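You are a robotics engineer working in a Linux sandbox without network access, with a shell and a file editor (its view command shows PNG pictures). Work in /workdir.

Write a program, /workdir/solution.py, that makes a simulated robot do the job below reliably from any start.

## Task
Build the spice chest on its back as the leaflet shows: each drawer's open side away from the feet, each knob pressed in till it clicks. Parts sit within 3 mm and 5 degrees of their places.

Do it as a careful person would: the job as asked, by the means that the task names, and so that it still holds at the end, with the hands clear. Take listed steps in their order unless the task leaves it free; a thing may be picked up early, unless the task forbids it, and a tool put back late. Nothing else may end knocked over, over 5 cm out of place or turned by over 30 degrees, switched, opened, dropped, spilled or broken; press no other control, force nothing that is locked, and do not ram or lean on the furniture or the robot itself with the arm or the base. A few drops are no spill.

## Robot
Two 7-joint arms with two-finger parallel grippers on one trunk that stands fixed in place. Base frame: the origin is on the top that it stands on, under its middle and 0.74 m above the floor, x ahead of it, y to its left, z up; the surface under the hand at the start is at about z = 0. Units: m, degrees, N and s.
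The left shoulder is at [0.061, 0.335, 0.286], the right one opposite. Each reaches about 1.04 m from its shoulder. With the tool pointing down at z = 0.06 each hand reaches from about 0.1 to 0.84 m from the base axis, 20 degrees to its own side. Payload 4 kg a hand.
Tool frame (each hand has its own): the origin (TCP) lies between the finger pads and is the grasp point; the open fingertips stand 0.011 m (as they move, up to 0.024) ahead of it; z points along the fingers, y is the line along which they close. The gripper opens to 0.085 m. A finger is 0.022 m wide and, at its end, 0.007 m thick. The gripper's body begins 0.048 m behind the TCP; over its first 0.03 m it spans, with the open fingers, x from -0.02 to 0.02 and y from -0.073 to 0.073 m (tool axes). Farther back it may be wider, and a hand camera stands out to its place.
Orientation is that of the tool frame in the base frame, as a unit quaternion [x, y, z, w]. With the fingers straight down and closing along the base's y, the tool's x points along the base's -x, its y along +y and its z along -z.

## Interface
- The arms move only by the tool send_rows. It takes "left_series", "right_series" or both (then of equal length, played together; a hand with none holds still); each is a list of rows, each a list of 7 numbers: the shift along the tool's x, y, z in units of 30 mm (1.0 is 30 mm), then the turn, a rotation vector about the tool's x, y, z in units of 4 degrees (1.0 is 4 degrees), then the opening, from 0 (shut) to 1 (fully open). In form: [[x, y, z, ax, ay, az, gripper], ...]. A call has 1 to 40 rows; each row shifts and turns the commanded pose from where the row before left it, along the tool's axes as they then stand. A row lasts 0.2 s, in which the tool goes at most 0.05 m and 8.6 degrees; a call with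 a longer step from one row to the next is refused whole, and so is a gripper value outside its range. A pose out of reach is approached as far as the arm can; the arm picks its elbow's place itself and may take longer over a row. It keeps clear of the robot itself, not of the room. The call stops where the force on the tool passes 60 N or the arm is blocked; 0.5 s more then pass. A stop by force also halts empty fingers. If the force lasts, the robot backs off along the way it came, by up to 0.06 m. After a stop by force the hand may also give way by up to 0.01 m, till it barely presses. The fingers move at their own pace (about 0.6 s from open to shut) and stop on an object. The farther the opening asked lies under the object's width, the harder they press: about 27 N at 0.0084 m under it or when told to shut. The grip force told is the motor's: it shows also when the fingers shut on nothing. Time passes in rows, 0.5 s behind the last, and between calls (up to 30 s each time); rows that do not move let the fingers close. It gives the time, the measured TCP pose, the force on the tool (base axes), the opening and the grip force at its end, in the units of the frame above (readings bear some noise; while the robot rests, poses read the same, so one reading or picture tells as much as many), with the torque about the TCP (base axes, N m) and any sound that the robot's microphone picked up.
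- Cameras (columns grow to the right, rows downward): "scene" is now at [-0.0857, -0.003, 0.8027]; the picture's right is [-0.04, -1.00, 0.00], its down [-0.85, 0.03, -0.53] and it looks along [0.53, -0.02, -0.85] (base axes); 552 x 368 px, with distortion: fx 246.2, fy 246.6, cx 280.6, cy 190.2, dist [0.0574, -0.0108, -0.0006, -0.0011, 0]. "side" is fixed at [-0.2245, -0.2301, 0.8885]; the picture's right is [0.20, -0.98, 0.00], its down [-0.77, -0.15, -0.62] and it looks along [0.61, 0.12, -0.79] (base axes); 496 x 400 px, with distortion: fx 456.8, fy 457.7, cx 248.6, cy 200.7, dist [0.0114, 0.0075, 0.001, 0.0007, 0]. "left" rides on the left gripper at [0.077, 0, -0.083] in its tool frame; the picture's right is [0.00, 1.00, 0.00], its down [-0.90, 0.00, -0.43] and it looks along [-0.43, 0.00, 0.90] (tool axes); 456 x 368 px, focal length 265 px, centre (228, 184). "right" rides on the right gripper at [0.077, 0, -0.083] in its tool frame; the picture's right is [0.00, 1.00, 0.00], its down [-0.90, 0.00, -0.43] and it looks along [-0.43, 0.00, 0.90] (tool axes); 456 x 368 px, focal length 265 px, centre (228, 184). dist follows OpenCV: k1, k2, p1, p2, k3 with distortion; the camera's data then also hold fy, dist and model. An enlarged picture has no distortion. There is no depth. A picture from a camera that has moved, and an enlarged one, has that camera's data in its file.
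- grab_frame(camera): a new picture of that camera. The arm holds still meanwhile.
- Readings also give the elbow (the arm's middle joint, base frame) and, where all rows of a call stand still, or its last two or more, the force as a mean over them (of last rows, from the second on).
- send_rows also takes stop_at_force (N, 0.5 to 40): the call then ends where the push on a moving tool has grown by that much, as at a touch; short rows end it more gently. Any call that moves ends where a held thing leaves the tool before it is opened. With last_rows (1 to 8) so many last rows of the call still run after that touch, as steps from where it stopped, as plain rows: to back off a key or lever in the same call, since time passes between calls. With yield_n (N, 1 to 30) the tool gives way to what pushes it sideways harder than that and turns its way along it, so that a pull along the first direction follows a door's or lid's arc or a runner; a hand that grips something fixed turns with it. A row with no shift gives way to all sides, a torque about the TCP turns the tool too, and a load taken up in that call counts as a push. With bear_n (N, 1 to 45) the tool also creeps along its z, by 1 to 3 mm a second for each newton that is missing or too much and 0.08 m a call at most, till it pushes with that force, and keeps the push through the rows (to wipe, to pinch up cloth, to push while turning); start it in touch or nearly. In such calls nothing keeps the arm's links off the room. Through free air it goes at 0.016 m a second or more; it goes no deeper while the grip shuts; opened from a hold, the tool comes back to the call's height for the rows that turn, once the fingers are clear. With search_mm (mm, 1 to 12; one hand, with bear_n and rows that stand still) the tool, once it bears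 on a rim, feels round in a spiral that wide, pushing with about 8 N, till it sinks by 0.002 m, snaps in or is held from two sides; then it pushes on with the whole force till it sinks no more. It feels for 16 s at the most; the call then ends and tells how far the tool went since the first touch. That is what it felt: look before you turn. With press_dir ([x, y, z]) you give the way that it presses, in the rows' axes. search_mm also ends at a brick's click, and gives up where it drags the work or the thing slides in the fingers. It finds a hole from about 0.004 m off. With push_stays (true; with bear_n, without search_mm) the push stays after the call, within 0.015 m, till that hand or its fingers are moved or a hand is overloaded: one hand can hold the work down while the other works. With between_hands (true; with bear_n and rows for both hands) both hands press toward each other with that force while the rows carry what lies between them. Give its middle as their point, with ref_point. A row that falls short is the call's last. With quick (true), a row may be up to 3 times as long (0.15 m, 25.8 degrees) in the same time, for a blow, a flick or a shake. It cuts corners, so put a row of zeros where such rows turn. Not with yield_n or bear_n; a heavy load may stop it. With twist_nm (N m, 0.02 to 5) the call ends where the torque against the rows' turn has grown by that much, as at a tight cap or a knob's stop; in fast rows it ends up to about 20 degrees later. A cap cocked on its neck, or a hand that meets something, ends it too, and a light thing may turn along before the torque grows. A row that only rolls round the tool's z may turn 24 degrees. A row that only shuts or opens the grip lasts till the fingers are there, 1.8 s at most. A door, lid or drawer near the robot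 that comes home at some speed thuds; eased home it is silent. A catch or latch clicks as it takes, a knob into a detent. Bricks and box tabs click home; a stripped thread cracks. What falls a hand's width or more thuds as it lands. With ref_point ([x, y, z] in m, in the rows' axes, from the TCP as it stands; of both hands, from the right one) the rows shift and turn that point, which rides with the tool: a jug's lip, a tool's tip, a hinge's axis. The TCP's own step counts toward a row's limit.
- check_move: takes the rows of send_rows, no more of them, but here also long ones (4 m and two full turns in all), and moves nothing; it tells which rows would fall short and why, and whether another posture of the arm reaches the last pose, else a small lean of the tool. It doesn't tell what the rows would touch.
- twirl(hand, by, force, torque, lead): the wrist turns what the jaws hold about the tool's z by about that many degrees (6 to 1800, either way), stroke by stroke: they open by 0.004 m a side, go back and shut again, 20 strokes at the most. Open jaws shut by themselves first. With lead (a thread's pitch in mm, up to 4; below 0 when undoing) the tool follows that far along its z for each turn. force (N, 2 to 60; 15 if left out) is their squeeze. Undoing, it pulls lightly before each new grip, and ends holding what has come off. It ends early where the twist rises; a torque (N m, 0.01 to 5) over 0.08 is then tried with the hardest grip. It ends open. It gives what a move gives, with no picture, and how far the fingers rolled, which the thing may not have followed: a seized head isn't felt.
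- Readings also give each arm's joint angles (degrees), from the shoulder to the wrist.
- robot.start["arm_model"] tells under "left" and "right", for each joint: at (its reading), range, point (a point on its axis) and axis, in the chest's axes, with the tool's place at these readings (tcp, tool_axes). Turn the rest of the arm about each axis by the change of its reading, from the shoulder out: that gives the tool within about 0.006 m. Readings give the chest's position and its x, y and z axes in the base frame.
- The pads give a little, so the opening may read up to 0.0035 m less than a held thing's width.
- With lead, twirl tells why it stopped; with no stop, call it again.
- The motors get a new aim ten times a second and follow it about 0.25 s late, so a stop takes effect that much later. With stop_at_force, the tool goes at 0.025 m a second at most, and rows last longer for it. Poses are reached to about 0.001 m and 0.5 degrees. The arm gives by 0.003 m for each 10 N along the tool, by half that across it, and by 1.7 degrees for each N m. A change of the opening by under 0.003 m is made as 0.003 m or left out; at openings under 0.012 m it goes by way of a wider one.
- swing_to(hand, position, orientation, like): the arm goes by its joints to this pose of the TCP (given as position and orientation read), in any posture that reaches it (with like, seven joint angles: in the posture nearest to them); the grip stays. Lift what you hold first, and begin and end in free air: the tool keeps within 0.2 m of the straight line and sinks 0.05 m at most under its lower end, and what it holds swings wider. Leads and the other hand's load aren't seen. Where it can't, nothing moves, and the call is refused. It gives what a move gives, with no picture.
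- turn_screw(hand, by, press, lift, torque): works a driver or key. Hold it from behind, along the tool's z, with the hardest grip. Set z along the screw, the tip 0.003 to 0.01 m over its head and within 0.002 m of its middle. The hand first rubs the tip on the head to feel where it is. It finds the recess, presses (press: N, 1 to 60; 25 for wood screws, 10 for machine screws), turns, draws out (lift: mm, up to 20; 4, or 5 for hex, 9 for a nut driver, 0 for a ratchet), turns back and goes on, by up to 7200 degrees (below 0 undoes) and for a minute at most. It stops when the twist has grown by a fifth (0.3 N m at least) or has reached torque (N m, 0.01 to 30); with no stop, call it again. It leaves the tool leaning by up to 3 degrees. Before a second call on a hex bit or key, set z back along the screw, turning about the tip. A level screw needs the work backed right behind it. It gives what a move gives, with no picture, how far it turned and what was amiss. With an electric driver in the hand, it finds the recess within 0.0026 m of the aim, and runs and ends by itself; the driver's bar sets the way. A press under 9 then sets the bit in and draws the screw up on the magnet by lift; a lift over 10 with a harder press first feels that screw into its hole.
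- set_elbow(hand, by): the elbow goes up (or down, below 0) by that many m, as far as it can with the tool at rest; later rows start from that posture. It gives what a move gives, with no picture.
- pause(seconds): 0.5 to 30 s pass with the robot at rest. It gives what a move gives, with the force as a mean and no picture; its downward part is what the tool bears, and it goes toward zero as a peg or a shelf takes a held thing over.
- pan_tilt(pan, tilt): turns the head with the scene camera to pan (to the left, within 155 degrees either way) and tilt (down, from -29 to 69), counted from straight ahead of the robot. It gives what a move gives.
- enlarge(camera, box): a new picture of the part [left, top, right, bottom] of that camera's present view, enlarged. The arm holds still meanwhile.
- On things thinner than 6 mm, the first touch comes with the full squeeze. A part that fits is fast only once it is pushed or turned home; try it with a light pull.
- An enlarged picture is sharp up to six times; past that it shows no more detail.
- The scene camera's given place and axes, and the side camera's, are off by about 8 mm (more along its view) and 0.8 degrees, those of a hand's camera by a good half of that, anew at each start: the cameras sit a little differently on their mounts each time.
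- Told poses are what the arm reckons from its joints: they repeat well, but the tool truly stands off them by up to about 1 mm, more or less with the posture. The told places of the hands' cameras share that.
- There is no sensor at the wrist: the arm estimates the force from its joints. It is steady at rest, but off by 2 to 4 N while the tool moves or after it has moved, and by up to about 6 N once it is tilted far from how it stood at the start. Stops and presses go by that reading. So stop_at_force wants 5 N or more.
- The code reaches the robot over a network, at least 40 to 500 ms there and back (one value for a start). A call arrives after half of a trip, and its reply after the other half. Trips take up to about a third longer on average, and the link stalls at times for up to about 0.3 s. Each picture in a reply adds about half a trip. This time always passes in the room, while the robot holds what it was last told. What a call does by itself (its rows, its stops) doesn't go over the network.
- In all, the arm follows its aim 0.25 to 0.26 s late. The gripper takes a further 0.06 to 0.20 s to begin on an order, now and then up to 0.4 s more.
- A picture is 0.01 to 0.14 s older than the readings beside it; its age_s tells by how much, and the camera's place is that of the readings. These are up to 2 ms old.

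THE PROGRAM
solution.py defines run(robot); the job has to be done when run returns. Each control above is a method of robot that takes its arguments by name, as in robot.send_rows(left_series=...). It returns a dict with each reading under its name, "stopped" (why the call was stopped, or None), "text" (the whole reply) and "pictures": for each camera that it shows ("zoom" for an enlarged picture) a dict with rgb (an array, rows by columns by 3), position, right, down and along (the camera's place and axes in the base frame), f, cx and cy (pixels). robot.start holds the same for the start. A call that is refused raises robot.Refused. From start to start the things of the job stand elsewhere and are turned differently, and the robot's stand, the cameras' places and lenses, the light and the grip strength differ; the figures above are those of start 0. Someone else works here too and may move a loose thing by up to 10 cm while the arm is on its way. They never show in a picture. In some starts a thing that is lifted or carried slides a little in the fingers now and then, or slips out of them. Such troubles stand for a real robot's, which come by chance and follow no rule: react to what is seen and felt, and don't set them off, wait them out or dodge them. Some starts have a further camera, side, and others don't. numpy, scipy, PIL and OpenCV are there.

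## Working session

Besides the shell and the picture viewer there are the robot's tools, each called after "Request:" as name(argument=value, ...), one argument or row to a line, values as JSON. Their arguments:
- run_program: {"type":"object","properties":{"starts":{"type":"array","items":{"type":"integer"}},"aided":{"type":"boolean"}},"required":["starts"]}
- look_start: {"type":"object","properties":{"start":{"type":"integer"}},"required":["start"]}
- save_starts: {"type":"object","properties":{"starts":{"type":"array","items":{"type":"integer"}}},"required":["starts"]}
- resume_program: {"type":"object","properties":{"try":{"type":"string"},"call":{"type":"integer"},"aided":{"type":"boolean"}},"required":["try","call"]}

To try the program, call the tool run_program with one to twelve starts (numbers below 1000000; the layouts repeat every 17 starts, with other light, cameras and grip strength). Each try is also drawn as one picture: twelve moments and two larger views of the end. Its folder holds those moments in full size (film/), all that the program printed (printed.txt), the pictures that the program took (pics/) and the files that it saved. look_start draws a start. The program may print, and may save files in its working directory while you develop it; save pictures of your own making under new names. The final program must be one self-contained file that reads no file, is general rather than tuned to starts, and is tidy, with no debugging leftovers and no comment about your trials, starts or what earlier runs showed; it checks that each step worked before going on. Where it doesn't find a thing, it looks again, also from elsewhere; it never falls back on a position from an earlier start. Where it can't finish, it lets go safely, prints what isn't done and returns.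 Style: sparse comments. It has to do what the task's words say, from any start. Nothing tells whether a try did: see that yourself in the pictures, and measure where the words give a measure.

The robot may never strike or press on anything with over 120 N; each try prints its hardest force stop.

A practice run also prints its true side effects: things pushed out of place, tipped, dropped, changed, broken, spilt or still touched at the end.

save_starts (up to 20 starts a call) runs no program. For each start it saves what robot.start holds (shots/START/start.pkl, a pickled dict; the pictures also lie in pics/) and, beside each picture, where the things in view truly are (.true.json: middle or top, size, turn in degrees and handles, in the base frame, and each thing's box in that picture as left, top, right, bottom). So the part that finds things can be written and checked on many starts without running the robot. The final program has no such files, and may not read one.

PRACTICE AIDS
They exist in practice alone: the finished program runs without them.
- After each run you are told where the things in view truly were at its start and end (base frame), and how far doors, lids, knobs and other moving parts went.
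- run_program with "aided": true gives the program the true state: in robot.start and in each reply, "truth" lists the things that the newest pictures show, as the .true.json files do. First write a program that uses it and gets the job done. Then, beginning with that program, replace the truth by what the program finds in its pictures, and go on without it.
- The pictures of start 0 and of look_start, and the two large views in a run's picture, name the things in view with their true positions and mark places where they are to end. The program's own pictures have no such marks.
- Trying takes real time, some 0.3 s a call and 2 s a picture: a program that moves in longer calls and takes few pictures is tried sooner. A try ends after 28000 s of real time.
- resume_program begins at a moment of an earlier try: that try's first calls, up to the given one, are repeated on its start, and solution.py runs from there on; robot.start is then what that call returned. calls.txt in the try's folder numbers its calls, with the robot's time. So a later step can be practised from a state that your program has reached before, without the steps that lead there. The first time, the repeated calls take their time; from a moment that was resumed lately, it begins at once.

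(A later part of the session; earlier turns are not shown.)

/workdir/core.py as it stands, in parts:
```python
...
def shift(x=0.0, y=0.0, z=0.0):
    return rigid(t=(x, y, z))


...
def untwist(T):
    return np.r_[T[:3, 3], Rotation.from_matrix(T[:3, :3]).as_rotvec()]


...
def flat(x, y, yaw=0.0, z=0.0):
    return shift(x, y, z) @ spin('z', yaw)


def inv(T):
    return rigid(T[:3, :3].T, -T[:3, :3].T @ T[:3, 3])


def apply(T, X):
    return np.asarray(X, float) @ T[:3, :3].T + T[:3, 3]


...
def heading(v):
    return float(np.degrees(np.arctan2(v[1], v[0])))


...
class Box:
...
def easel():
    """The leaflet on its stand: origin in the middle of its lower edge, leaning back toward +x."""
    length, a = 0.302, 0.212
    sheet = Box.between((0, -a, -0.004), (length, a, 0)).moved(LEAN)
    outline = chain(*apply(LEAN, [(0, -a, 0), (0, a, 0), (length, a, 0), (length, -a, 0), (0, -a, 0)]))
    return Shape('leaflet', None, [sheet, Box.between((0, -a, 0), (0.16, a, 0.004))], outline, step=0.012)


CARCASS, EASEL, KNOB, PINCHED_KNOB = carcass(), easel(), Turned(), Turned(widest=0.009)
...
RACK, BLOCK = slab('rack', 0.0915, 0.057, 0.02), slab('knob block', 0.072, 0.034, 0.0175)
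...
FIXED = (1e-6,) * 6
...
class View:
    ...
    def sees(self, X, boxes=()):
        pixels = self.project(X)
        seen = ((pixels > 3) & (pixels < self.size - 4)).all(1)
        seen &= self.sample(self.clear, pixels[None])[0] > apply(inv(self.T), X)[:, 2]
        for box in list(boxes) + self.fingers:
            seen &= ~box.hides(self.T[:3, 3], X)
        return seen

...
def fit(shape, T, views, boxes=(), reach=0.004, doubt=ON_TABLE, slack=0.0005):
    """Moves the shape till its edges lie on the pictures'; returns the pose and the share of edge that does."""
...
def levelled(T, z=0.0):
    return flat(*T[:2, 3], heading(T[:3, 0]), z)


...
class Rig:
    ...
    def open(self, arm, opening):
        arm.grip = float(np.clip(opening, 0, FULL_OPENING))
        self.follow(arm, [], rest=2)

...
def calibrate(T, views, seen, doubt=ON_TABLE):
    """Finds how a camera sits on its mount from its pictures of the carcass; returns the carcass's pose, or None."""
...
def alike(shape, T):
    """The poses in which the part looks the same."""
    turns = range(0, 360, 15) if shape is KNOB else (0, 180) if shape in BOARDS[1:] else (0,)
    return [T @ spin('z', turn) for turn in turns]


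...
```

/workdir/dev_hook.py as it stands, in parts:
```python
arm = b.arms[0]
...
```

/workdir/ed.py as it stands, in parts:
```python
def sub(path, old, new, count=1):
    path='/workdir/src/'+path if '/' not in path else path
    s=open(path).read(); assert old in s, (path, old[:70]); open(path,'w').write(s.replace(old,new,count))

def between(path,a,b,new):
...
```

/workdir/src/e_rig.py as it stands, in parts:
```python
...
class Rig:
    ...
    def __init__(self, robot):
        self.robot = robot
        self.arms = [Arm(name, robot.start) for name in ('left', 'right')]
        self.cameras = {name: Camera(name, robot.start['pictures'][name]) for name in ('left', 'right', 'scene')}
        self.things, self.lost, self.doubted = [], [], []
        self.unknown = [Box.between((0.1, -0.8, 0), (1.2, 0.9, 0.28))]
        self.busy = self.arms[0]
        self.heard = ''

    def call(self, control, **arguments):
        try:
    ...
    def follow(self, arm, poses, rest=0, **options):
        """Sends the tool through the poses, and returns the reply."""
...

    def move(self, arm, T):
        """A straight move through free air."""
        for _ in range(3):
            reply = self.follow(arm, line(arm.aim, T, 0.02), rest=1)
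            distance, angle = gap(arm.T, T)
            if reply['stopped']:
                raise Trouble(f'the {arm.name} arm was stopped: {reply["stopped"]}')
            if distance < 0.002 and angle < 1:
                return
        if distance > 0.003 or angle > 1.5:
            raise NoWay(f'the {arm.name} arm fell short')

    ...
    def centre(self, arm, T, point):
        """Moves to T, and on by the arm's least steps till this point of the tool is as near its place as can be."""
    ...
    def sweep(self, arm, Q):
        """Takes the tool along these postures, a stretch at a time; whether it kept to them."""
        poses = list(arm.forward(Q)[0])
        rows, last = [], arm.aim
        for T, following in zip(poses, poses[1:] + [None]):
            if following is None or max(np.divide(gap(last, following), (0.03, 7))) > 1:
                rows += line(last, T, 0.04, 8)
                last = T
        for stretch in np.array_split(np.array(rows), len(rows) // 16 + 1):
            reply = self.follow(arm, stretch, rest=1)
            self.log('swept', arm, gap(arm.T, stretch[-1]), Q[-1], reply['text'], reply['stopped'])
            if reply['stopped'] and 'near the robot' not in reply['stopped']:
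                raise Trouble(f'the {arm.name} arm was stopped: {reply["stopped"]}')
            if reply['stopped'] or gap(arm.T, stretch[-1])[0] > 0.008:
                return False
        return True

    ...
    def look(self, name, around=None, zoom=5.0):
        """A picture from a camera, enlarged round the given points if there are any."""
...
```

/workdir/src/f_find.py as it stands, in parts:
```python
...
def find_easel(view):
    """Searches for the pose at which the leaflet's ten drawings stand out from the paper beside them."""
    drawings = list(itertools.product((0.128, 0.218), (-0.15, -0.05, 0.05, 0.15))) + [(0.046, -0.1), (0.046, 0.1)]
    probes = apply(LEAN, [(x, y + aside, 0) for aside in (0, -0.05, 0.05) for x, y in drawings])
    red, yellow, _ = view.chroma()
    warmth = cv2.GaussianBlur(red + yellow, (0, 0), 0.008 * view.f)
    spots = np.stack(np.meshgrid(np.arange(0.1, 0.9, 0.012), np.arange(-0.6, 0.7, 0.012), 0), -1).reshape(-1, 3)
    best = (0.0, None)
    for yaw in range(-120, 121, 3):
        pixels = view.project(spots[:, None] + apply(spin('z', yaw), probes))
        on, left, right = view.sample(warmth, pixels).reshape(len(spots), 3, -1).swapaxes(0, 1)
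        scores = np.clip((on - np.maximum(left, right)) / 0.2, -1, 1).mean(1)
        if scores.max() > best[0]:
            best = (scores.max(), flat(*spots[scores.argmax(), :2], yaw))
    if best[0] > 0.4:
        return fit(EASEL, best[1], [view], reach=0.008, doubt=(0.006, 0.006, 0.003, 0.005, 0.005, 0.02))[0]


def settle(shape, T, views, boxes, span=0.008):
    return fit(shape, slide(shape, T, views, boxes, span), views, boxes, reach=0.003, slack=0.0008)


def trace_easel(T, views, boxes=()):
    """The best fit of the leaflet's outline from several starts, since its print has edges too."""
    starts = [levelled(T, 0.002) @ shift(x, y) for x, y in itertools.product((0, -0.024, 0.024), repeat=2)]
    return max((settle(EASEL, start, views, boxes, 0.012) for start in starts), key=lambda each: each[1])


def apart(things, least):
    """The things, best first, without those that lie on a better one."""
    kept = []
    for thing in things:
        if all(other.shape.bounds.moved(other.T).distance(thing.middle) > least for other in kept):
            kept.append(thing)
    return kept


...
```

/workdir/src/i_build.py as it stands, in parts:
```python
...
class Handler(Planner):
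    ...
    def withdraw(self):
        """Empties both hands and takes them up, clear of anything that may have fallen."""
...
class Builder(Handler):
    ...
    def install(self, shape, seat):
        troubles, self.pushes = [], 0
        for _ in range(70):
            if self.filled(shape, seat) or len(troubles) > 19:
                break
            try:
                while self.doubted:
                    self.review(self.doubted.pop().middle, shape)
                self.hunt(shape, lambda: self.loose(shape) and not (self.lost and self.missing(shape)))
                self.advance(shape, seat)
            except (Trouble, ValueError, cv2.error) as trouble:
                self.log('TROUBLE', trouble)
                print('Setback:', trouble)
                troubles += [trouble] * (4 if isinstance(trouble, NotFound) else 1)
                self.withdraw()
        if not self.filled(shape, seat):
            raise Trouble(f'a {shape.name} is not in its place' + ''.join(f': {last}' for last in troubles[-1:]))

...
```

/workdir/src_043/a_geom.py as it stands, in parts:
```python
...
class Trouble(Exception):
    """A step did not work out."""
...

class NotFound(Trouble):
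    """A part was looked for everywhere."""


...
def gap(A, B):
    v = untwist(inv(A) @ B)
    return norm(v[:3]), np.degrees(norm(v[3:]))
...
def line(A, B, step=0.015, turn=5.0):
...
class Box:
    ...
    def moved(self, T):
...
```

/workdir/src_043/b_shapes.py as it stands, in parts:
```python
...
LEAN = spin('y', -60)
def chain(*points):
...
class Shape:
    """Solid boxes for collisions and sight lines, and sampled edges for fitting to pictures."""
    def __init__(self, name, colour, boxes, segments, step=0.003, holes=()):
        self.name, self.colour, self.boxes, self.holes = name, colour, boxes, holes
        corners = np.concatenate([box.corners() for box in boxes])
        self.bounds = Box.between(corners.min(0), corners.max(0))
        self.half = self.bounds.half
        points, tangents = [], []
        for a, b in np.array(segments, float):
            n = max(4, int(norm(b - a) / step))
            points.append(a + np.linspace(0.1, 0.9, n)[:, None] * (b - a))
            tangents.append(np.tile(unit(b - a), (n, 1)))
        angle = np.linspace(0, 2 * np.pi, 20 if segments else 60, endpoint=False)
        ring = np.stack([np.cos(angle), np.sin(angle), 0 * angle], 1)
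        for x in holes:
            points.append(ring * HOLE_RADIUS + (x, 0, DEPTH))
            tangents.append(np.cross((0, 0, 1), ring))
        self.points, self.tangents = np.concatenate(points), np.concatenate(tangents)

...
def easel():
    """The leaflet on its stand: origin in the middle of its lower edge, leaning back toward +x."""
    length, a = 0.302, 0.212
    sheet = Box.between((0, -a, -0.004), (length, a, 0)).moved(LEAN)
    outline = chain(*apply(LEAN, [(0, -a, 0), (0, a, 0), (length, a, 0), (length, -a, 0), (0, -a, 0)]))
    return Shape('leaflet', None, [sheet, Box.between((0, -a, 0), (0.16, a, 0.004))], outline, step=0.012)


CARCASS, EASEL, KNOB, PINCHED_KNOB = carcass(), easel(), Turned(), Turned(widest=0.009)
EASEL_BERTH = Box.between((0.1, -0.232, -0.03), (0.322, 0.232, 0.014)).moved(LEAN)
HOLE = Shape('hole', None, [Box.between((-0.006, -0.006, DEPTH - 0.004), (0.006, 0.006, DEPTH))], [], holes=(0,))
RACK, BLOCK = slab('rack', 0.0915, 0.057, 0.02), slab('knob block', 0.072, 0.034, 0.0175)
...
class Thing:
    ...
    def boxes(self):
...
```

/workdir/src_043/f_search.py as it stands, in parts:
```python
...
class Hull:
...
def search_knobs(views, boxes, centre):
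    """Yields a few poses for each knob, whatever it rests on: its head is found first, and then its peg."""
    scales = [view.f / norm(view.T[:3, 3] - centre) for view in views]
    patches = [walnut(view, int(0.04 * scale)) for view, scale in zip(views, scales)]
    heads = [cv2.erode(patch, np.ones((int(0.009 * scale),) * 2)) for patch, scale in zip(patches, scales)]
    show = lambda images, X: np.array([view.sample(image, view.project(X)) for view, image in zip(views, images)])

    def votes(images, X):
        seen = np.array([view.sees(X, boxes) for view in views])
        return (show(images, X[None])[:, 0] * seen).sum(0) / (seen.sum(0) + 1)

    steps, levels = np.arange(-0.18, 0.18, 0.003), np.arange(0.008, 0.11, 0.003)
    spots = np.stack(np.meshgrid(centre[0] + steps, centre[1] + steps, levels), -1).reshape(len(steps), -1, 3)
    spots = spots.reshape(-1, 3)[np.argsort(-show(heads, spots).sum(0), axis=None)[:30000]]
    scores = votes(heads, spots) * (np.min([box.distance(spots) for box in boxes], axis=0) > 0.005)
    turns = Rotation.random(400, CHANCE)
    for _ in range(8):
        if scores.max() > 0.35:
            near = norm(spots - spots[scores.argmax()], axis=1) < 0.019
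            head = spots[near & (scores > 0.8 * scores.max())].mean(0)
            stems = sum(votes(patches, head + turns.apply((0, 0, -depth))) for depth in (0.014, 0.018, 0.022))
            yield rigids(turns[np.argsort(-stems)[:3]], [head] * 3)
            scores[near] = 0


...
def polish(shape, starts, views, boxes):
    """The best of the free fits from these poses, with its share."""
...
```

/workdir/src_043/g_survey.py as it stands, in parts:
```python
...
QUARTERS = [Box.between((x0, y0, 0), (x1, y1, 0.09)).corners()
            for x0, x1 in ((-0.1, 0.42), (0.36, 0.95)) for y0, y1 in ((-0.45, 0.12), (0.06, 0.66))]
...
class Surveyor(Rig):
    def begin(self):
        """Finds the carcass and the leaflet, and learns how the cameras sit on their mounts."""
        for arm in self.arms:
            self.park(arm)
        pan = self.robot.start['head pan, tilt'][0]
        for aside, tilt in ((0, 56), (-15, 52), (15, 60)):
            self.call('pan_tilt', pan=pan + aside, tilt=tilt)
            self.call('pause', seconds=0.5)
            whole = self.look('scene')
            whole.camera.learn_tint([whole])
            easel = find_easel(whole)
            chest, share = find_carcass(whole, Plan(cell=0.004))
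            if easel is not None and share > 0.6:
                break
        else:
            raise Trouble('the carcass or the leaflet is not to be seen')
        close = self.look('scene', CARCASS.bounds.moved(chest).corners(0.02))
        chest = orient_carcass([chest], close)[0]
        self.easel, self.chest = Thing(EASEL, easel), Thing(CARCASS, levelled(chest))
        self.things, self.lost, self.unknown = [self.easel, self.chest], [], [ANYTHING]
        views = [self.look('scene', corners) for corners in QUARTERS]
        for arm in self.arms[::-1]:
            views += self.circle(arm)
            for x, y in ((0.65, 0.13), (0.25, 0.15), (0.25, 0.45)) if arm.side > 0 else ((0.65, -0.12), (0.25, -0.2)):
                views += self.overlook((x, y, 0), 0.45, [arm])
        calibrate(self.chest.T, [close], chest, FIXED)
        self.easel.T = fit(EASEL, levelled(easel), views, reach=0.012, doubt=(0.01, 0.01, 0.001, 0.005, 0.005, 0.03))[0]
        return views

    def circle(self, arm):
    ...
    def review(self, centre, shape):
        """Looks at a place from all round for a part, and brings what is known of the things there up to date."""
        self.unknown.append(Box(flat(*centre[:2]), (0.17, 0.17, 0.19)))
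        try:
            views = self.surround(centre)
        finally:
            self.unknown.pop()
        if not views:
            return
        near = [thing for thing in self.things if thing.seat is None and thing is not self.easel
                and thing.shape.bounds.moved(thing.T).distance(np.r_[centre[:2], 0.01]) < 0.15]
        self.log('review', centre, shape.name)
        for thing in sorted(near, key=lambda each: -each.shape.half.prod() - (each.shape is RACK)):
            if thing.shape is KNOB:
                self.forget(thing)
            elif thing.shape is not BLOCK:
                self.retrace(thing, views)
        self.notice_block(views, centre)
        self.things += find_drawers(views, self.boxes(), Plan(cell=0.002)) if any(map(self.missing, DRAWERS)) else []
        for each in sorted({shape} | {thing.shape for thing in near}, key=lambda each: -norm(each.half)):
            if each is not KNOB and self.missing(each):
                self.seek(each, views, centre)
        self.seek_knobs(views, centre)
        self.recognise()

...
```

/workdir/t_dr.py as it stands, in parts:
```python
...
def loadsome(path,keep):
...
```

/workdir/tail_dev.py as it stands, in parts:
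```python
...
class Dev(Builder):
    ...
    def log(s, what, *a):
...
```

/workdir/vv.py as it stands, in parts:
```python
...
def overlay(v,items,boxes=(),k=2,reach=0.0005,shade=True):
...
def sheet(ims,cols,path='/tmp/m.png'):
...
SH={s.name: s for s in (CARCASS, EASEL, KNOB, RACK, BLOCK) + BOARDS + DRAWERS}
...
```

View /tmp/m.png

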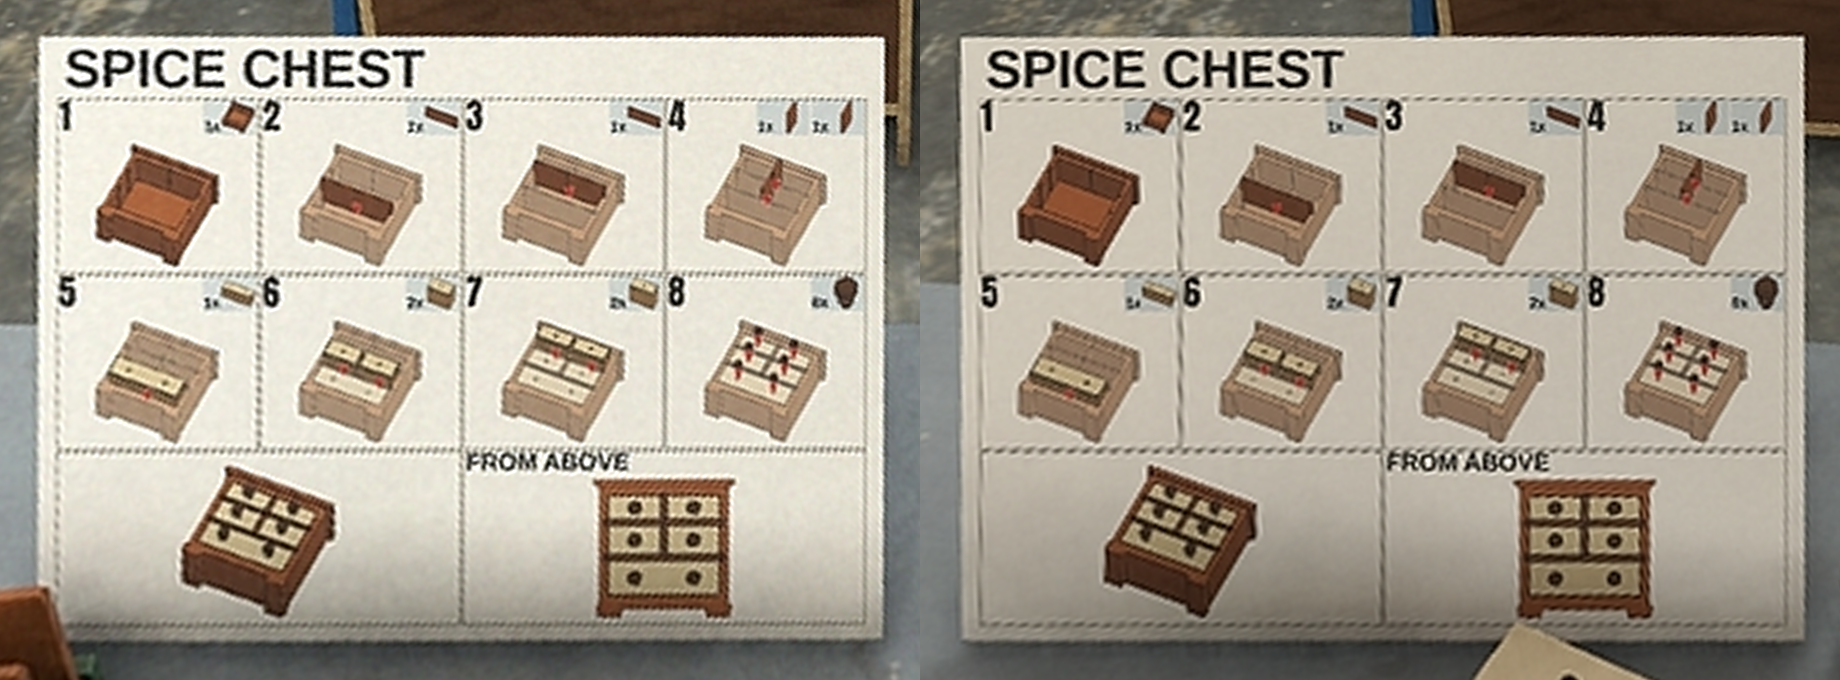

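```bash
cd /workdir && cat > /tmp/e5.py <<'E'
from ed import *
between('b_shapes.py', "    outline = chain(*apply(LEAN", "\n\nCARCASS, EASEL", '''    lines = chain((0, -a, 0), (0, a, 0), (length, a, 0), (length, -a, 0), (0, -a, 0))
    lines += [((x, -0.202, 0), (x, 0.202, 0)) for x in (0.008, 0.095, 0.183, 0.27)]
    lines += [((0.095 if n % 2 else 0.008, 0.101 * n, 0), (0.27, 0.101 * n, 0)) for n in range(-2, 3)]
    return Shape('leaflet', None, [sheet, Box.between((0, -a, 0), (0.16, a, 0.004))], apply(LEAN, lines), step=0.012)
''')
sub('b_shapes.py', "20 if segments else 60", "20 if len(segments) else 60")
between('f_find.py', "    if best[0] > 0.4:\n        return fit(EASEL", "def settle", '''    if best[0] > 0.4:
        return trace_easel(best[1], [view])[0]


def trace_easel(T, views, boxes=()):
    """The best fit of the leaflet's edges and printed lines from several starts, since they look alike."""
    starts = [levelled(T, 0.002) @ shift(x, y) for x, y in itertools.product(np.linspace(-0.024, 0.024, 5), repeat=2)]
    doubt = (0.01, 0.01, 0.0005, 0.002, 0.002, 0.05)
    return max((fit(EASEL, start, views, boxes, 0.007, doubt, 0.002) for start in starts), key=lambda each: each[1])


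''')
between('f_find.py', 'def trace_easel(T, views, boxes=()):\n    """The best fit of the leaflet\'s outline', "def apart", "")
E
PYTHONPATH=. python3 /tmp/e5.py && ./build.sh tail_dev.py; cat > t_easel.py <<'E'
from t_dr import *
for f in sys.argv[1:]:
    if not os.path.exists(f+'/views.pkl'): continue
    d,cams,V=loadsome(f,lambda n: n<60)
    E_=d['things'][0][1]; C=Thing(CARCASS,d['things'][1][1])
    T2=find_easel(V[0]); t0=time.time()
    T,sh=trace_easel(T2,V[2:],C.boxes()); t1=time.time()-t0
    T3,sh3=trace_easel(T2,V[2:6],C.boxes())
    e=lambda A: (untwist(inv(T)@A)[[0,1,5]]*(1000,1000,57)).round()
    print(f[-2:],(T[:2,3]*1000).round(),round(sh,2),'found',e(T2),'scene',e(T3),round(sh3,2),round(t1),flush=True)
E
export OPENBLAS_NUM_THREADS=1; (python3 t_easel.py runs/041_* runs/039_* > /tmp/c1.txt 2>&1 & python3 t_easel.py runs/035_* runs/028_* > /tmp/c2.txt 2>&1; wait); cat /tmp/c1.txt /tmp/c2.txt
```

```text
64 [529. 193.] 0.73 found [ 3. -0.  0.] scene [0. 2. 0.] 0.9 7
65 [532. 230.] 0.8 found [ 4. -2. -0.] scene [ 2.  0. -0.] 0.84 6
66 [540. 226.] 0.73 found [ 1.  1. -0.] scene [ 3.  1. -0.] 0.88 6
67 [508. 246.] 0.83 found [ 2. -1.  0.] scene [2. 1. 0.] 0.92 6
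68 [431. 238.] 0.88 found [-2. -1.  0.] scene [-0. -2. -0.] 0.9 7
69 [593. 174.] 0.89 found [-5. -0.  0.] scene [-0. -1.  0.] 0.95 7
70 [525. 243.] 0.82 found [ 1.  2. -1.] scene [ 1.  0. -0.] 0.9 6
72 [516. 296.] 0.79 found [ 2.  2. -1.] scene [ 2. -0.  1.] 0.89 6
77 [577. 181.] 0.82 found [-0.  0. -0.] scene [ 0. -1. -0.] 0.91 7
79 [585. 181.] 0.9 found [ 0. -0. -0.] scene [ 0. -0. -0.] 0.94 6
54 [534. 233.] 0.77 found [ 3.  2. -1.] scene [ 2. -0.  0.] 0.83 7
55 [568. 309.] 0.52 found [  1. -10.  -0.] scene [-0. -0.  0.] 0.63 6
56 [519. 265.] 0.85 found [ 2.  2. -1.] scene [2. 0. 0.] 0.89 6
57 [484.  36.] 0.79 found [ 1. -0.  0.] scene [ 1. -1.  0.] 0.93 7
58 [526.  12.] 0.79 found [ 2. -1.  0.] scene [ 2. -0.  0.] 0.92 7
59 [ 519. -185.] 0.62 found [ 1.  2. -2.] scene [ 2. -3.  1.] 0.9 7
60 [578. 180.] 0.88 found [ 0. -8. -0.] scene [ 0. -1.  0.] 0.93 6
61 [496. 246.] 0.78 found [ 3.  4. -2.] scene [ 2.  1. -0.] 0.89 6
62 [586. 182.] 0.89 found [ 1. -1. -0.] scene [ 0. -0. -0.] 0.93 7
63 [483. 245.] 0.81 found [ 5.  6. -1.] scene [3. 0. 0.] 0.92 5
44 [495. 249.] 0.79 found [ 3.  2. -0.] scene [2. 0. 0.] 0.92 7
45 [589. 182.] 0.85 found [ 0. -5. -0.] scene [ 0. -3. -0.] 0.91 7
46 [486. 245.] 0.79 found [ 2. -1.  0.] scene [ 1. -0.  0.] 0.93 5
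47 [528. 194.] 0.79 found [-0.  2. -0.] scene [ 2. -0.  0.] 0.93 7
48 [534. 232.] 0.74 found [ 1.  1. -0.] scene [-2. -4.  0.] 0.8 6
49 [543. 226.] 0.7 found [2. 0. 0.] scene [ 1. -0.  0.] 0.89 7
50 [507. 249.] 0.81 found [ 4.  3. -3.] scene [1. 0. 0.] 0.94 6
51 [432. 238.] 0.87 found [ 0. -1.  0.] scene [ 0. -0.  0.] 0.97 6
52 [593. 174.] 0.94 found [ 0. -1. -0.] scene [ 0. -1. -0.] 0.94 8
53 [522. 242.] 0.8 found [ 5. -3.  0.] scene [ 4. -3.  0.] 0.95 7
32 [540. 224.] 0.74 found [ 5. -4.  1.] scene [ 5. -3.  0.] 0.77 7
33 [505. 249.] 0.78 found [2. 2. 0.] scene [ 1.  1. -0.] 0.93 7
35 [593. 173.] 0.88 found [-0. -1. -0.] scene [-0. -0. -0.] 0.94 7
36 [525. 241.] 0.76 found [ 1. -0. -0.] scene [ 2. -0.  0.] 0.91 6
37 [535. 234.] 0.78 found [ 2.  1. -0.] scene [ 1.  0. -0.] 0.85 6
38 [517. 296.] 0.81 found [ 0.  2. -1.] scene [1. 0. 0.] 0.9 7
39 [521. 261.] 0.78 found [ 1. -2.  1.] scene [ 1. -0.  0.] 0.84 6
```

```bash
cd /workdir && head -12 runs/039_start55/log.txt | cut -c1-200; cat > t_tmp.py <<'E'
from t_dr import *
ims=[]
for f in ['runs/039_start55','runs/041_start72']:
    d,cams,V=loadsome(f,lambda n: n<20)
    ims+=[np.array(Image.open(f+'/pics/000_scene.png').convert('RGB')),V[0].rgb]
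sheet(ims,2)
E
python3 t_tmp.py
```

```text
[67 145s] block 0.8347 [205.66 495.21   8.71]
[73 164s] groove 1 0.8736 0.0105
[78 173s] block 0.8768 [205.67 495.08   8.76]
[78 173s] step 0
[78 173s] plan single groove shelf left 0.0 1.0  
[83 186s] sight 0.7168 0.0 [-0.17 -0.31 -0.01 -0.01 -0.   -0.01]
[84 188s] near 0 [-0.06  0.3   0.82] [ 0.08  0.08 -0.04]
[86 192s] grip 0.008 0.008 [ 0.24 -0.13  1.02  0.08  0.08 -0.04]
[96 217s] chest 0.9674 [296.07 230.22   0.09] -89.9691
[97 217s] chest 0.9775 [296.14 230.42   0.43] -90.032
[97 217s] hold 2 0.8563 [-0.29  0.56  0.86 -0.05  0.13  0.1 ] 0.8563
[100 220s] chest 0.9669 [295.91 230.04   0.05] -90.0045
```

View /tmp/m.png

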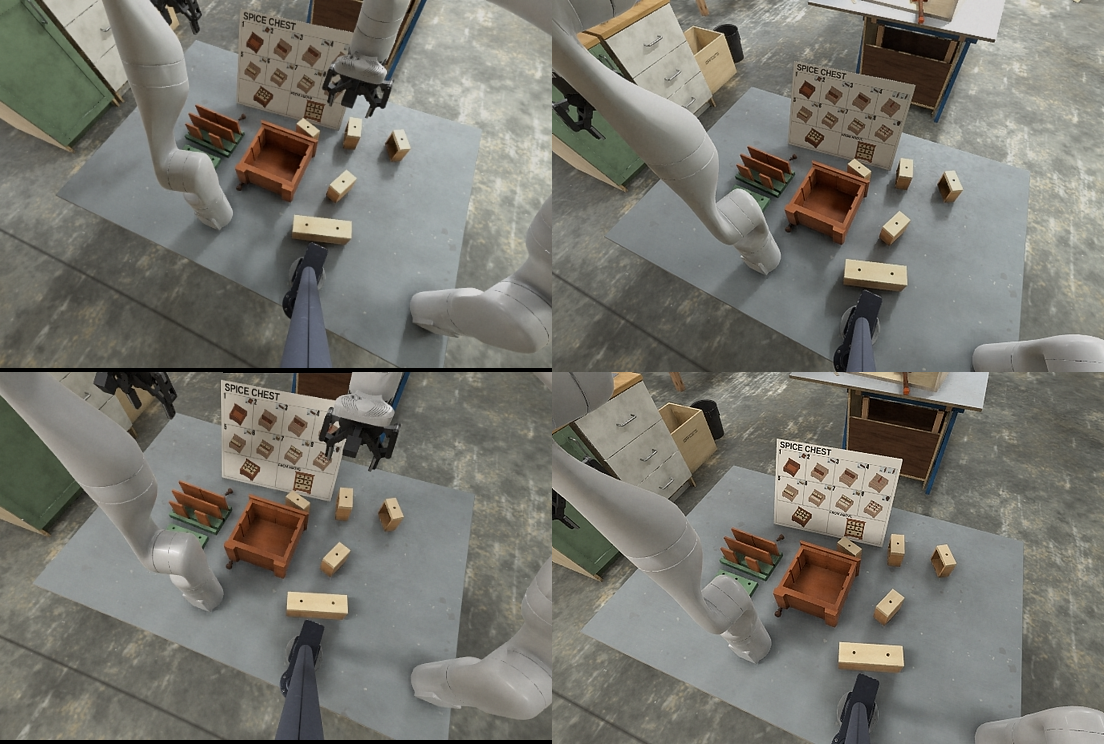

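```bash
cd /workdir && cat > t_tmp.py <<'E'
from t_dr import *
f='runs/039_start55'
d,cams,V=loadsome(f,lambda n: n<60)
C=Thing(CARCASS,d['things'][1][1]); print(C.T[:3,3], untwist(cams['scene'].mount))
ims=[]
for x in (0.516,0.568,0.6):
  for vs in (V[:1],V[2:6],V[6:]):
    T,sh=trace_easel(flat(x,0.296,5),vs,C.boxes()); print(x,len(vs),(T[:3,3]*1000).round(),round(heading(T[:3,0]),1),round(sh,2))
T=flat(.516,.296,5,.002)
sheet([overlay(v,[(EASEL,T)],k=1,reach=0.003,shade=False) for v in [V[0]]+V[2:6]+V[6:] if v.sees(apply(T,EASEL.points)).mean()>.15][:8],4)
E
python3 t_tmp.py
```

```text
[0.29656173 0.23092146 0.00033367] [0. 0. 0. 0. 0. 0.]
0.516 1 [530. 296.   2.] 5.3 0.55
0.516 4 [514. 293.   2.] 5.4 0.5
0.516 11 [516. 295.   3.] 5.4 0.76
0.568 1 [583. 310.   2.] 5.8 0.55
0.568 4 [568. 309.   2.] 5.6 0.63
0.568 11 [567. 287.   2.] 5.7 0.43
0.6 1 [578. 314.   2.] 5.3 0.54
0.6 4 [575. 306.   2.] 5.4 0.54
0.6 11 [589. 308.   2.] 5.0 0.39
```

View /tmp/m.png

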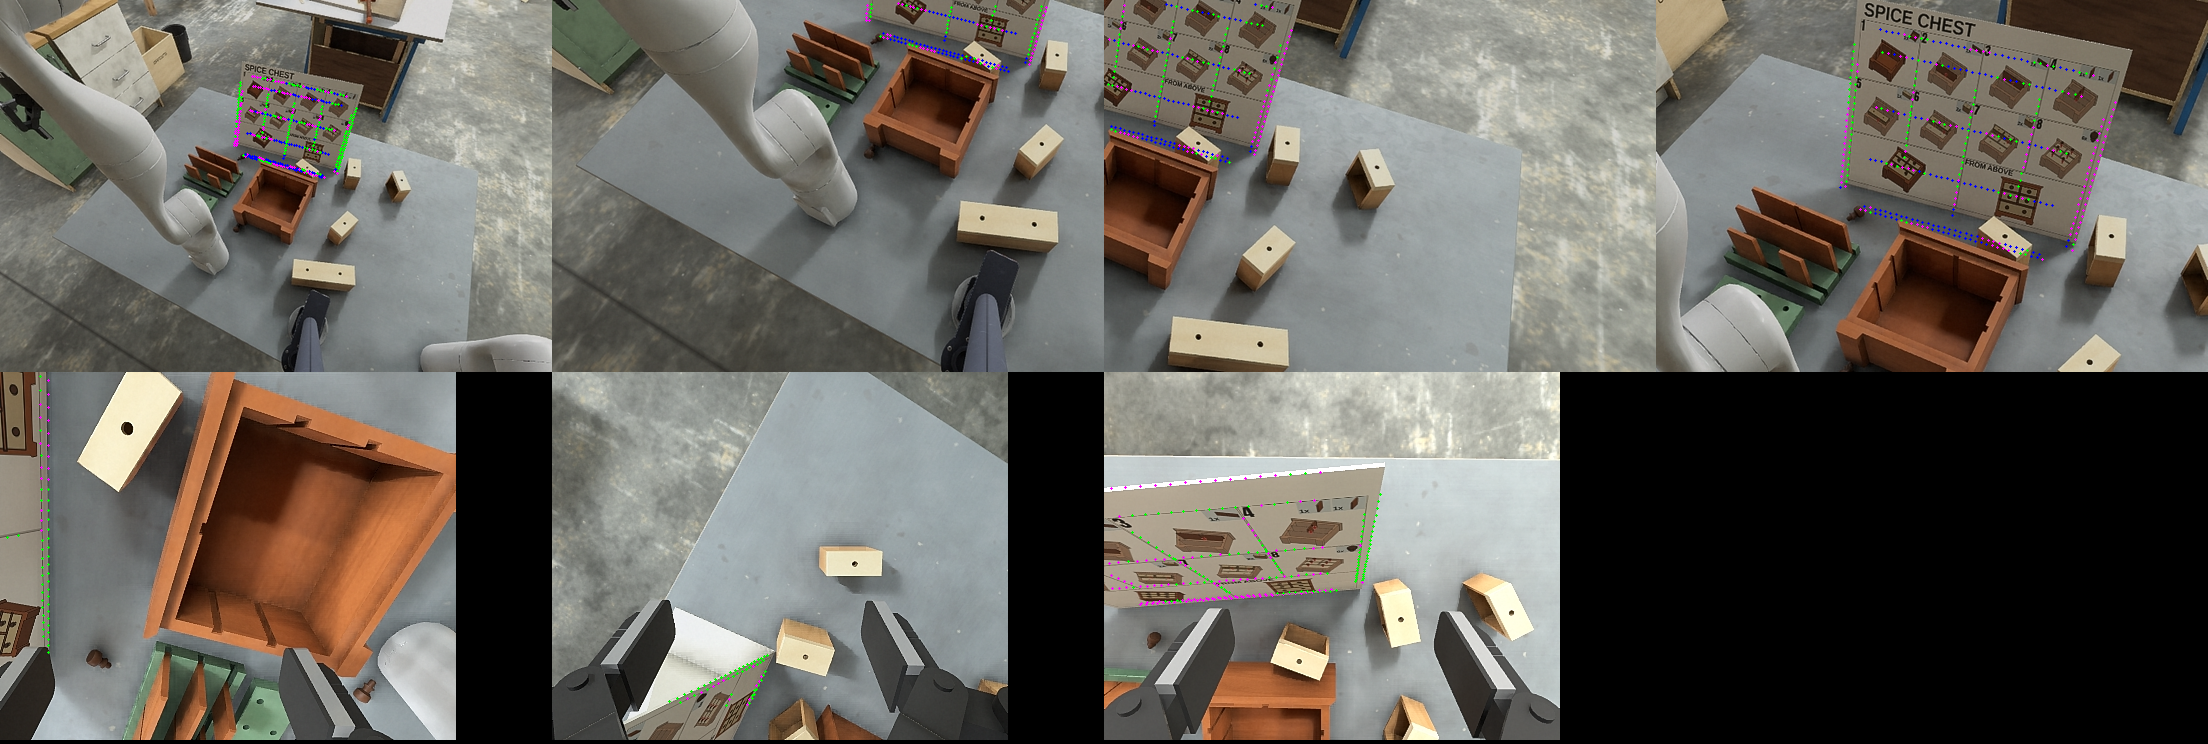

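```bash
cd /workdir && cat > /tmp/e6.py <<'E'
from ed import *
sub('g_survey.py', '''        calibrate(self.chest.T, [close], chest, FIXED)
        self.easel.T = fit(EASEL, levelled(easel), views, reach=0.012, doubt=(0.01, 0.01, 0.001, 0.005, 0.005, 0.03))[0]
        return views
''', '''        if calibrate(self.chest.T, [close], chest, FIXED) is None:
            views = views[len(QUARTERS):]
        self.gauge_easel(views, whole)
        return views

    def gauge_easel(self, views, whole=None):
        """Measures the leaflet's stand near where it was, and also where the head's whole picture shows it."""
        starts = [self.easel.T] + [T for T in [whole and find_easel(whole)] if T is not None]
        T, share = max((trace_easel(T, views, self.boxes(self.easel)) for T in starts), key=lambda each: each[1])
        self.log('easel', share, T[:2, 3] * 1000, heading(T[:3, 0]), (T - self.easel.T)[:2, 3] * 1000)
        if share > 0.55 and sum(view.sees(apply(T, EASEL.points)).mean() for view in views) > 0.5:
            self.easel.T = T
''')
sub('g_survey.py', '''        near = [thing for thing in self.things if thing.seat is None and thing is not self.easel
                and thing.shape.bounds.moved(thing.T).distance(np.r_[centre[:2], 0.01]) < 0.15]
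''', '''        near = [thing for thing in self.things
                if thing.seat is None and thing.shape.bounds.moved(thing.T).distance(np.r_[centre[:2], 0.01]) < 0.15]
''')
sub('g_survey.py', '''            elif thing.shape is not BLOCK:
''', '''            elif thing.shape is EASEL:
                self.gauge_easel(views)
            elif thing.shape is not BLOCK:
''')
sub('e_rig.py', '''        self.heard = ''

''', '''        self.heard, self.knocks = '', 0

''')
sub('e_rig.py', '''    def move(self, arm, T):
        """A straight move through free air."""
        for _ in range(3):
            reply = self.follow(arm, line(arm.aim, T, 0.02), rest=1)
            distance, angle = gap(arm.T, T)
            if reply['stopped']:
                raise Trouble(f'the {arm.name} arm was stopped: {reply["stopped"]}')
''', '''    def glide(self, arm, poses):
        """A move through free air; once an arm has met something, a slow one that ends at a touch."""
        reply = self.follow(arm, poses, rest=1, **({'stop_at_force': 20} if self.knocks else {}))
        if reply['stopped'] and 'near the robot' not in reply['stopped']:
            self.knocks += 1
            raise Knock(f'the {arm.name} arm was stopped: {reply["stopped"]}')
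        return reply

    def move(self, arm, T):
        """A straight move through free air."""
        for _ in range(3):
            self.glide(arm, line(arm.aim, T, 0.02))
            distance, angle = gap(arm.T, T)
''')
sub('e_rig.py', '''            reply = self.follow(arm, stretch, rest=1)
''', '''            reply = self.glide(arm, stretch)
''')
sub('e_rig.py', '''            if reply['stopped'] and 'near the robot' not in reply['stopped']:
                raise Trouble(f'the {arm.name} arm was stopped: {reply["stopped"]}')
            if reply['stopped'] or gap''', '''            if reply['stopped'] or gap''')
sub('a_geom.py', '''class NotFound(Trouble):''', '''class Knock(Trouble):
    """An arm met something on its way."""


class NotFound(Trouble):''')
sub('i_build.py', '''                troubles += [trouble] * (4 if isinstance(trouble, NotFound) else 1)
                self.withdraw()
''', '''                troubles += [trouble] * (4 if isinstance(trouble, (NotFound, Knock)) else 1)
                self.withdraw()
                if isinstance(trouble, Knock):
                    whole = self.look('scene')
                    self.gauge_easel([whole], whole)
                    self.doubted.append(self.chest)
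''')
sub('f_search.py', '''            stems = sum(votes(patches, head + turns.apply((0, 0, -depth))) for depth in (0.014, 0.018, 0.022))
''', '''            stems = [head + turns.apply((0, 0, -depth)) for depth in (0.014, 0.018, 0.022)]
            stems = sum(votes(patches, X) - (X[:, 2] < 0) for X in stems)
''')
E
PYTHONPATH=. python3 /tmp/e6.py && ./build.sh tail_dev.py; grep -n "^def calibrate" -A26 src/*.py | cut -d- -f3- | cut -c1-140; cat > t_tmp.py <<'E'
from t_dr import *
d,cams,V=loadsome('runs/047_start500004',lambda n: n in range(606,627) or n in range(742,762) or n in range(766,781) or n in range(787,810) or n in range(985,1004) or n in range(1010,1030))
things=[Thing(SH[n],T) for n,T,s in d['things'] if n!='knob']
for lo,hi in ((606,627),(742,762),(766,781),(787,810),(985,1004),(1010,1030)):
    vs=[v for v in V if lo<=v.tag<hi]
    T,sh=trace_easel(things[0].T,vs,[]); things[0].T=T; B=[b for t in things for b in t.boxes()]
    out=[]
    for poses in search_knobs(vs,B,np.array([.15,.33,.01])):
        K,s=polish(KNOB,poses,vs,B); out.append(((Thing(KNOB,K).middle*1000).round().tolist(),round(np.degrees(np.arccos(K[2,2]))),round(s,2)))
    print(lo,(T[:2,3]*1000).round(),round(heading(T[:3,0]),1),round(sh,2),round(sum(v.sees(apply(T,EASEL.points)).mean() for v in vs),1),out)
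E
OPENBLAS_NUM_THREADS=1 python3 t_tmp.py
```

```text
src/f_find.py:27:def calibrate(T, views, seen, doubt=ON_TABLE):
    """Finds how a camera sits on its mount from its pictures of the carcass; returns the carcass's pose, or None."""
    locks = [(view, *lock_on(seen, view)) for view in views]
    pairs = [(view, observe(CARCASS, own, view, (), 0.001)) for view, own, share in locks if share > 0.75]
    if len(pairs) >= min(3, len(views)):
        prior = T
        for noise in (40, 10, 1.5):
            T, errors = adjust(T, prior, pairs, doubt, [views[0].camera], rounds=8, noise=noise)
        if all(np.median(abs(error)) < 0.012 * view.f for error, (view, _) in zip(errors, pairs)):
            return levelled(T)
    views[0].camera.mount = np.eye(4)


def find_easel(view):
    """Searches for the pose at which the leaflet's ten drawings stand out from the paper beside them."""
    drawings = list(itertools.product((0.128, 0.218), (-0.15, -0.05, 0.05, 0.15))) + [(0.046, -0.1), (0.046, 0.1)]
    probes = apply(LEAN, [(x, y + aside, 0) for aside in (0, -0.05, 0.05) for x, y in drawings])
    red, yellow, _ = view.chroma()
    warmth = cv2.GaussianBlur(red + yellow, (0, 0), 0.008 * view.f)
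    spots = np.stack(np.meshgrid(np.arange(0.1, 0.9, 0.012), np.arange(-0.6, 0.7, 0.012), 0), -1).reshape(-1, 3)
    best = (0.0, None)
    for yaw in range(-120, 121, 3):
        pixels = view.project(spots[:, None] + apply(spin('z', yaw), probes))
        on, left, right = view.sample(warmth, pixels).reshape(len(spots), 3, -1).swapaxes(0, 1)
        scores = np.clip((on - np.maximum(left, right)) / 0.2, -1, 1).mean(1)
        if scores.max() > best[0]:
            best = (scores.max(), flat(*spots[scores.argmax(), :2], yaw))
606 [429. 235.] 90.6 0.77 1.3 [([144.0, 335.0, 16.0], 150, np.float64(0.96)), ([296.0, 255.0, 56.0], 151, np.float64(0.44)), ([146.0, 331.0, 28.0], 6, np.float64(0.45))]
742 [418. 211.] 90.9 0.32 1.5 [([152.0, 315.0, 16.0], 147, np.float64(0.98)), ([295.0, 255.0, 108.0], 122, np.float64(0.46)), ([287.0, 233.0, 99.0], 135, np.float64(0.44)), ([313.0, 198.0, 32.0], 122, np.float64(0.46)), ([316.0, 194.0, 36.0], 14, np.float64(0.48)), ([302.0, 192.0, 44.0], 18, np.float64(0.42)), ([310.0, 195.0, 37.0], 45, np.float64(0.4)), ([268.0, 227.0, 103.0], 69, np.float64(0.54))]
766 [450. 222.] 94.9 0.69 0.9 [([162.0, 327.0, 18.0], 149, np.float64(0.97)), ([286.0, 260.0, 106.0], 113, np.float64(0.55)), ([157.0, 325.0, 17.0], 34, np.float64(0.41))]
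787 [450. 220.] 95.3 0.83 0.7 [([161.0, 327.0, 17.0], 147, np.float64(0.97)), ([160.0, 320.0, 23.0], 38, np.float64(0.43)), ([286.0, 260.0, 106.0], 97, np.float64(0.4))]
985 [435. 236.] 93.1 0.84 1.2 [([161.0, 328.0, 17.0], 149, np.float64(0.94)), ([268.0, 284.0, 111.0], 102, np.float64(0.51)), ([157.0, 329.0, 12.0], 39, np.float64(0.54)), ([315.0, 262.0, 74.0], 52, np.float64(0.53))]
1010 [438. 218.] 94.9 0.33 1.3 [([164.0, 313.0, 17.0], 149, np.float64(0.95)), ([288.0, 247.0, 95.0], 122, np.float64(0.45)), ([160.0, 318.0, 6.0], 25, np.float64(0.77)), ([101.0, 365.0, 40.0], 176, np.float64(0.41)), ([93.0, 365.0, 35.0], 135, np.float64(0.44)), ([266.0, 236.0, 100.0], 78, np.float64(0.43)), ([309.0, 192.0, 108.0], 155, np.float64(0.36)), ([291.0, 254.0, 115.0], 165, np.float64(0.45))]
```

```bash
cd /workdir; ls; wc -l src/*.py solution.py final_043.py; cat dev_hook.py; cat build.sh br.sh
```

```text
br.sh
build.sh
core.py
dev.py
dev_hook.py
dev_resume
dev_truth
ed.py
ef.py
final.py
final_042.py
final_043.py
hook_trials.py
kin.py
lg.sh
log.txt
m2.py
m3.py
m4.py
m5.py
m6.py
m_carc.py
mock.py
mont.py
pics
probe_lib.py
rec.py
runs
shots
solution.py
src
src_018
src_040pre
src_043
start0
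summ.py
t_a.py
t_b.py
t_block.py
t_cal.py
t_carc.py
t_col.py
t_det.py
t_div.py
t_down.py
t_dr.py
t_dr2.py
t_easel.py
t_escape.py
t_fall.py
t_feas.py
t_feas2.py
t_feas3.py
t_guard.py
t_k.py
t_kg.py
t_kn.py
t_knobs.py
t_mock.py
t_plan.py
t_plan2.py
t_prep.py
t_route.py
t_scene.py
t_seek.py
t_sight.py
t_state.py
t_tmp.py
t_tmp2.py
tail_collect.py
tail_dev.py
tail_final.py
tail_probe.py
vv.py
   139 src/a_geom.py
   227 src/b_shapes.py
   159 src/c_arm.py
   270 src/d_vision.py
   301 src/e_rig.py
   197 src/f_find.py
   213 src/f_search.py
   324 src/g_survey.py
   306 src/h_grip.py
   448 src/i_build.py
  2678 solution.py
  2512 final_043.py
  7774 total
arm = b.arms[0]
for name in ('left', 'right', 'scene'):
    b.cameras[name] = Camera(name, robot.grab_frame(camera=name)['pictures'][name])
b.move(arm, arm.T @ shift(z=-0.1))
note([(t.shape.name, (t.T[:3, 3] * 1000).round()) for t in b.things if t.shape is KNOB])
whole = b.look('scene'); whole.camera.learn_tint([whole], b.boxes())
k = min(b.loose(KNOB), key=lambda k: norm(k.middle[:2] - (0.22, 0.16)))
k.T = lying(0.15, 0.33, 0); b.forget(k)
for a in b.arms[::-1]: b.circle(a)
b.place_chest(b.chest.T)
calibrate(b.chest.T, [b.look('scene', CARCASS.bounds.moved(b.chest.T).corners(0.02))], b.chest.T, FIXED)
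#!/bin/bash
cd /workdir; cat src/[a-i]_*.py > core.py; cat core.py "$@" > solution.py
#!/bin/bash
# br.sh folder: only the notable lines
python3 - "$@" <<'P'
import sys,re
for f in sys.argv[1:]:
    L=open(f'/workdir/runs/{f}/log.txt').read().split('\n'); print('==',f); pecks=0; out=[]
    for l in L:
        m=re.match(r'\[(\d+) (\d+)s\] (\w+) ?(.*)',l)
        if not m:
            if l.strip() and not l.startswith(('  call','calib')) and not re.match(r' *[~^]',l): print(l[:170])
            elif re.search('thud|pop|blocked|60 N|REFUSED|fell short',l): print(l[:120])
            continue
        n,t,w,r=m.groups(); nums=[float(x) for x in re.findall(r'-?\d+\.?\d*(?:e-?\d+)?',r)]
        show=w=='block' and nums[0]<.75 and int(n)>58 or w in('TROUBLE','review','seek','route','swept') or w=='plan' and ('stopover' in r or 'meeting' in r or ' 1.0 ' not in r+' ' )
        show|= w=='hold' and (nums[1]<.62 or max(map(abs,nums[2:5]))>3.5) or w=='chest' and nums[0]<.7 or w=='home' and (nums[0]<.65 or max(map(abs,nums[1:4]))>1.7) or w=='sight' and (nums[0]<.6 or nums[1]>.1 or max(map(abs,nums[2:4]))>4) or w=='hole' and nums[0]<.8 or w=='retrace' and ('False' in r or nums[0]<.5) or w=='thumb' and 'snap' not in r
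        if w=='step': step=r; pecks=0
        if w=='near': last=r
        if w=='down': pecks+=1
        if w=='step' or w=='done': pass
        if w=='down' and 'step' in dir():
            z=nums[0]
            if '[' not in r.split(' [')[0] and len(nums)==4 and z>(-4.2 if int(step)>8 else -5.4): show=True
        if show: print(f'{n}/{step if "step" in dir() else ""}',w,r[:150])
    print('last',[l for l in L if l.startswith('[')][-1][:80])
P
```

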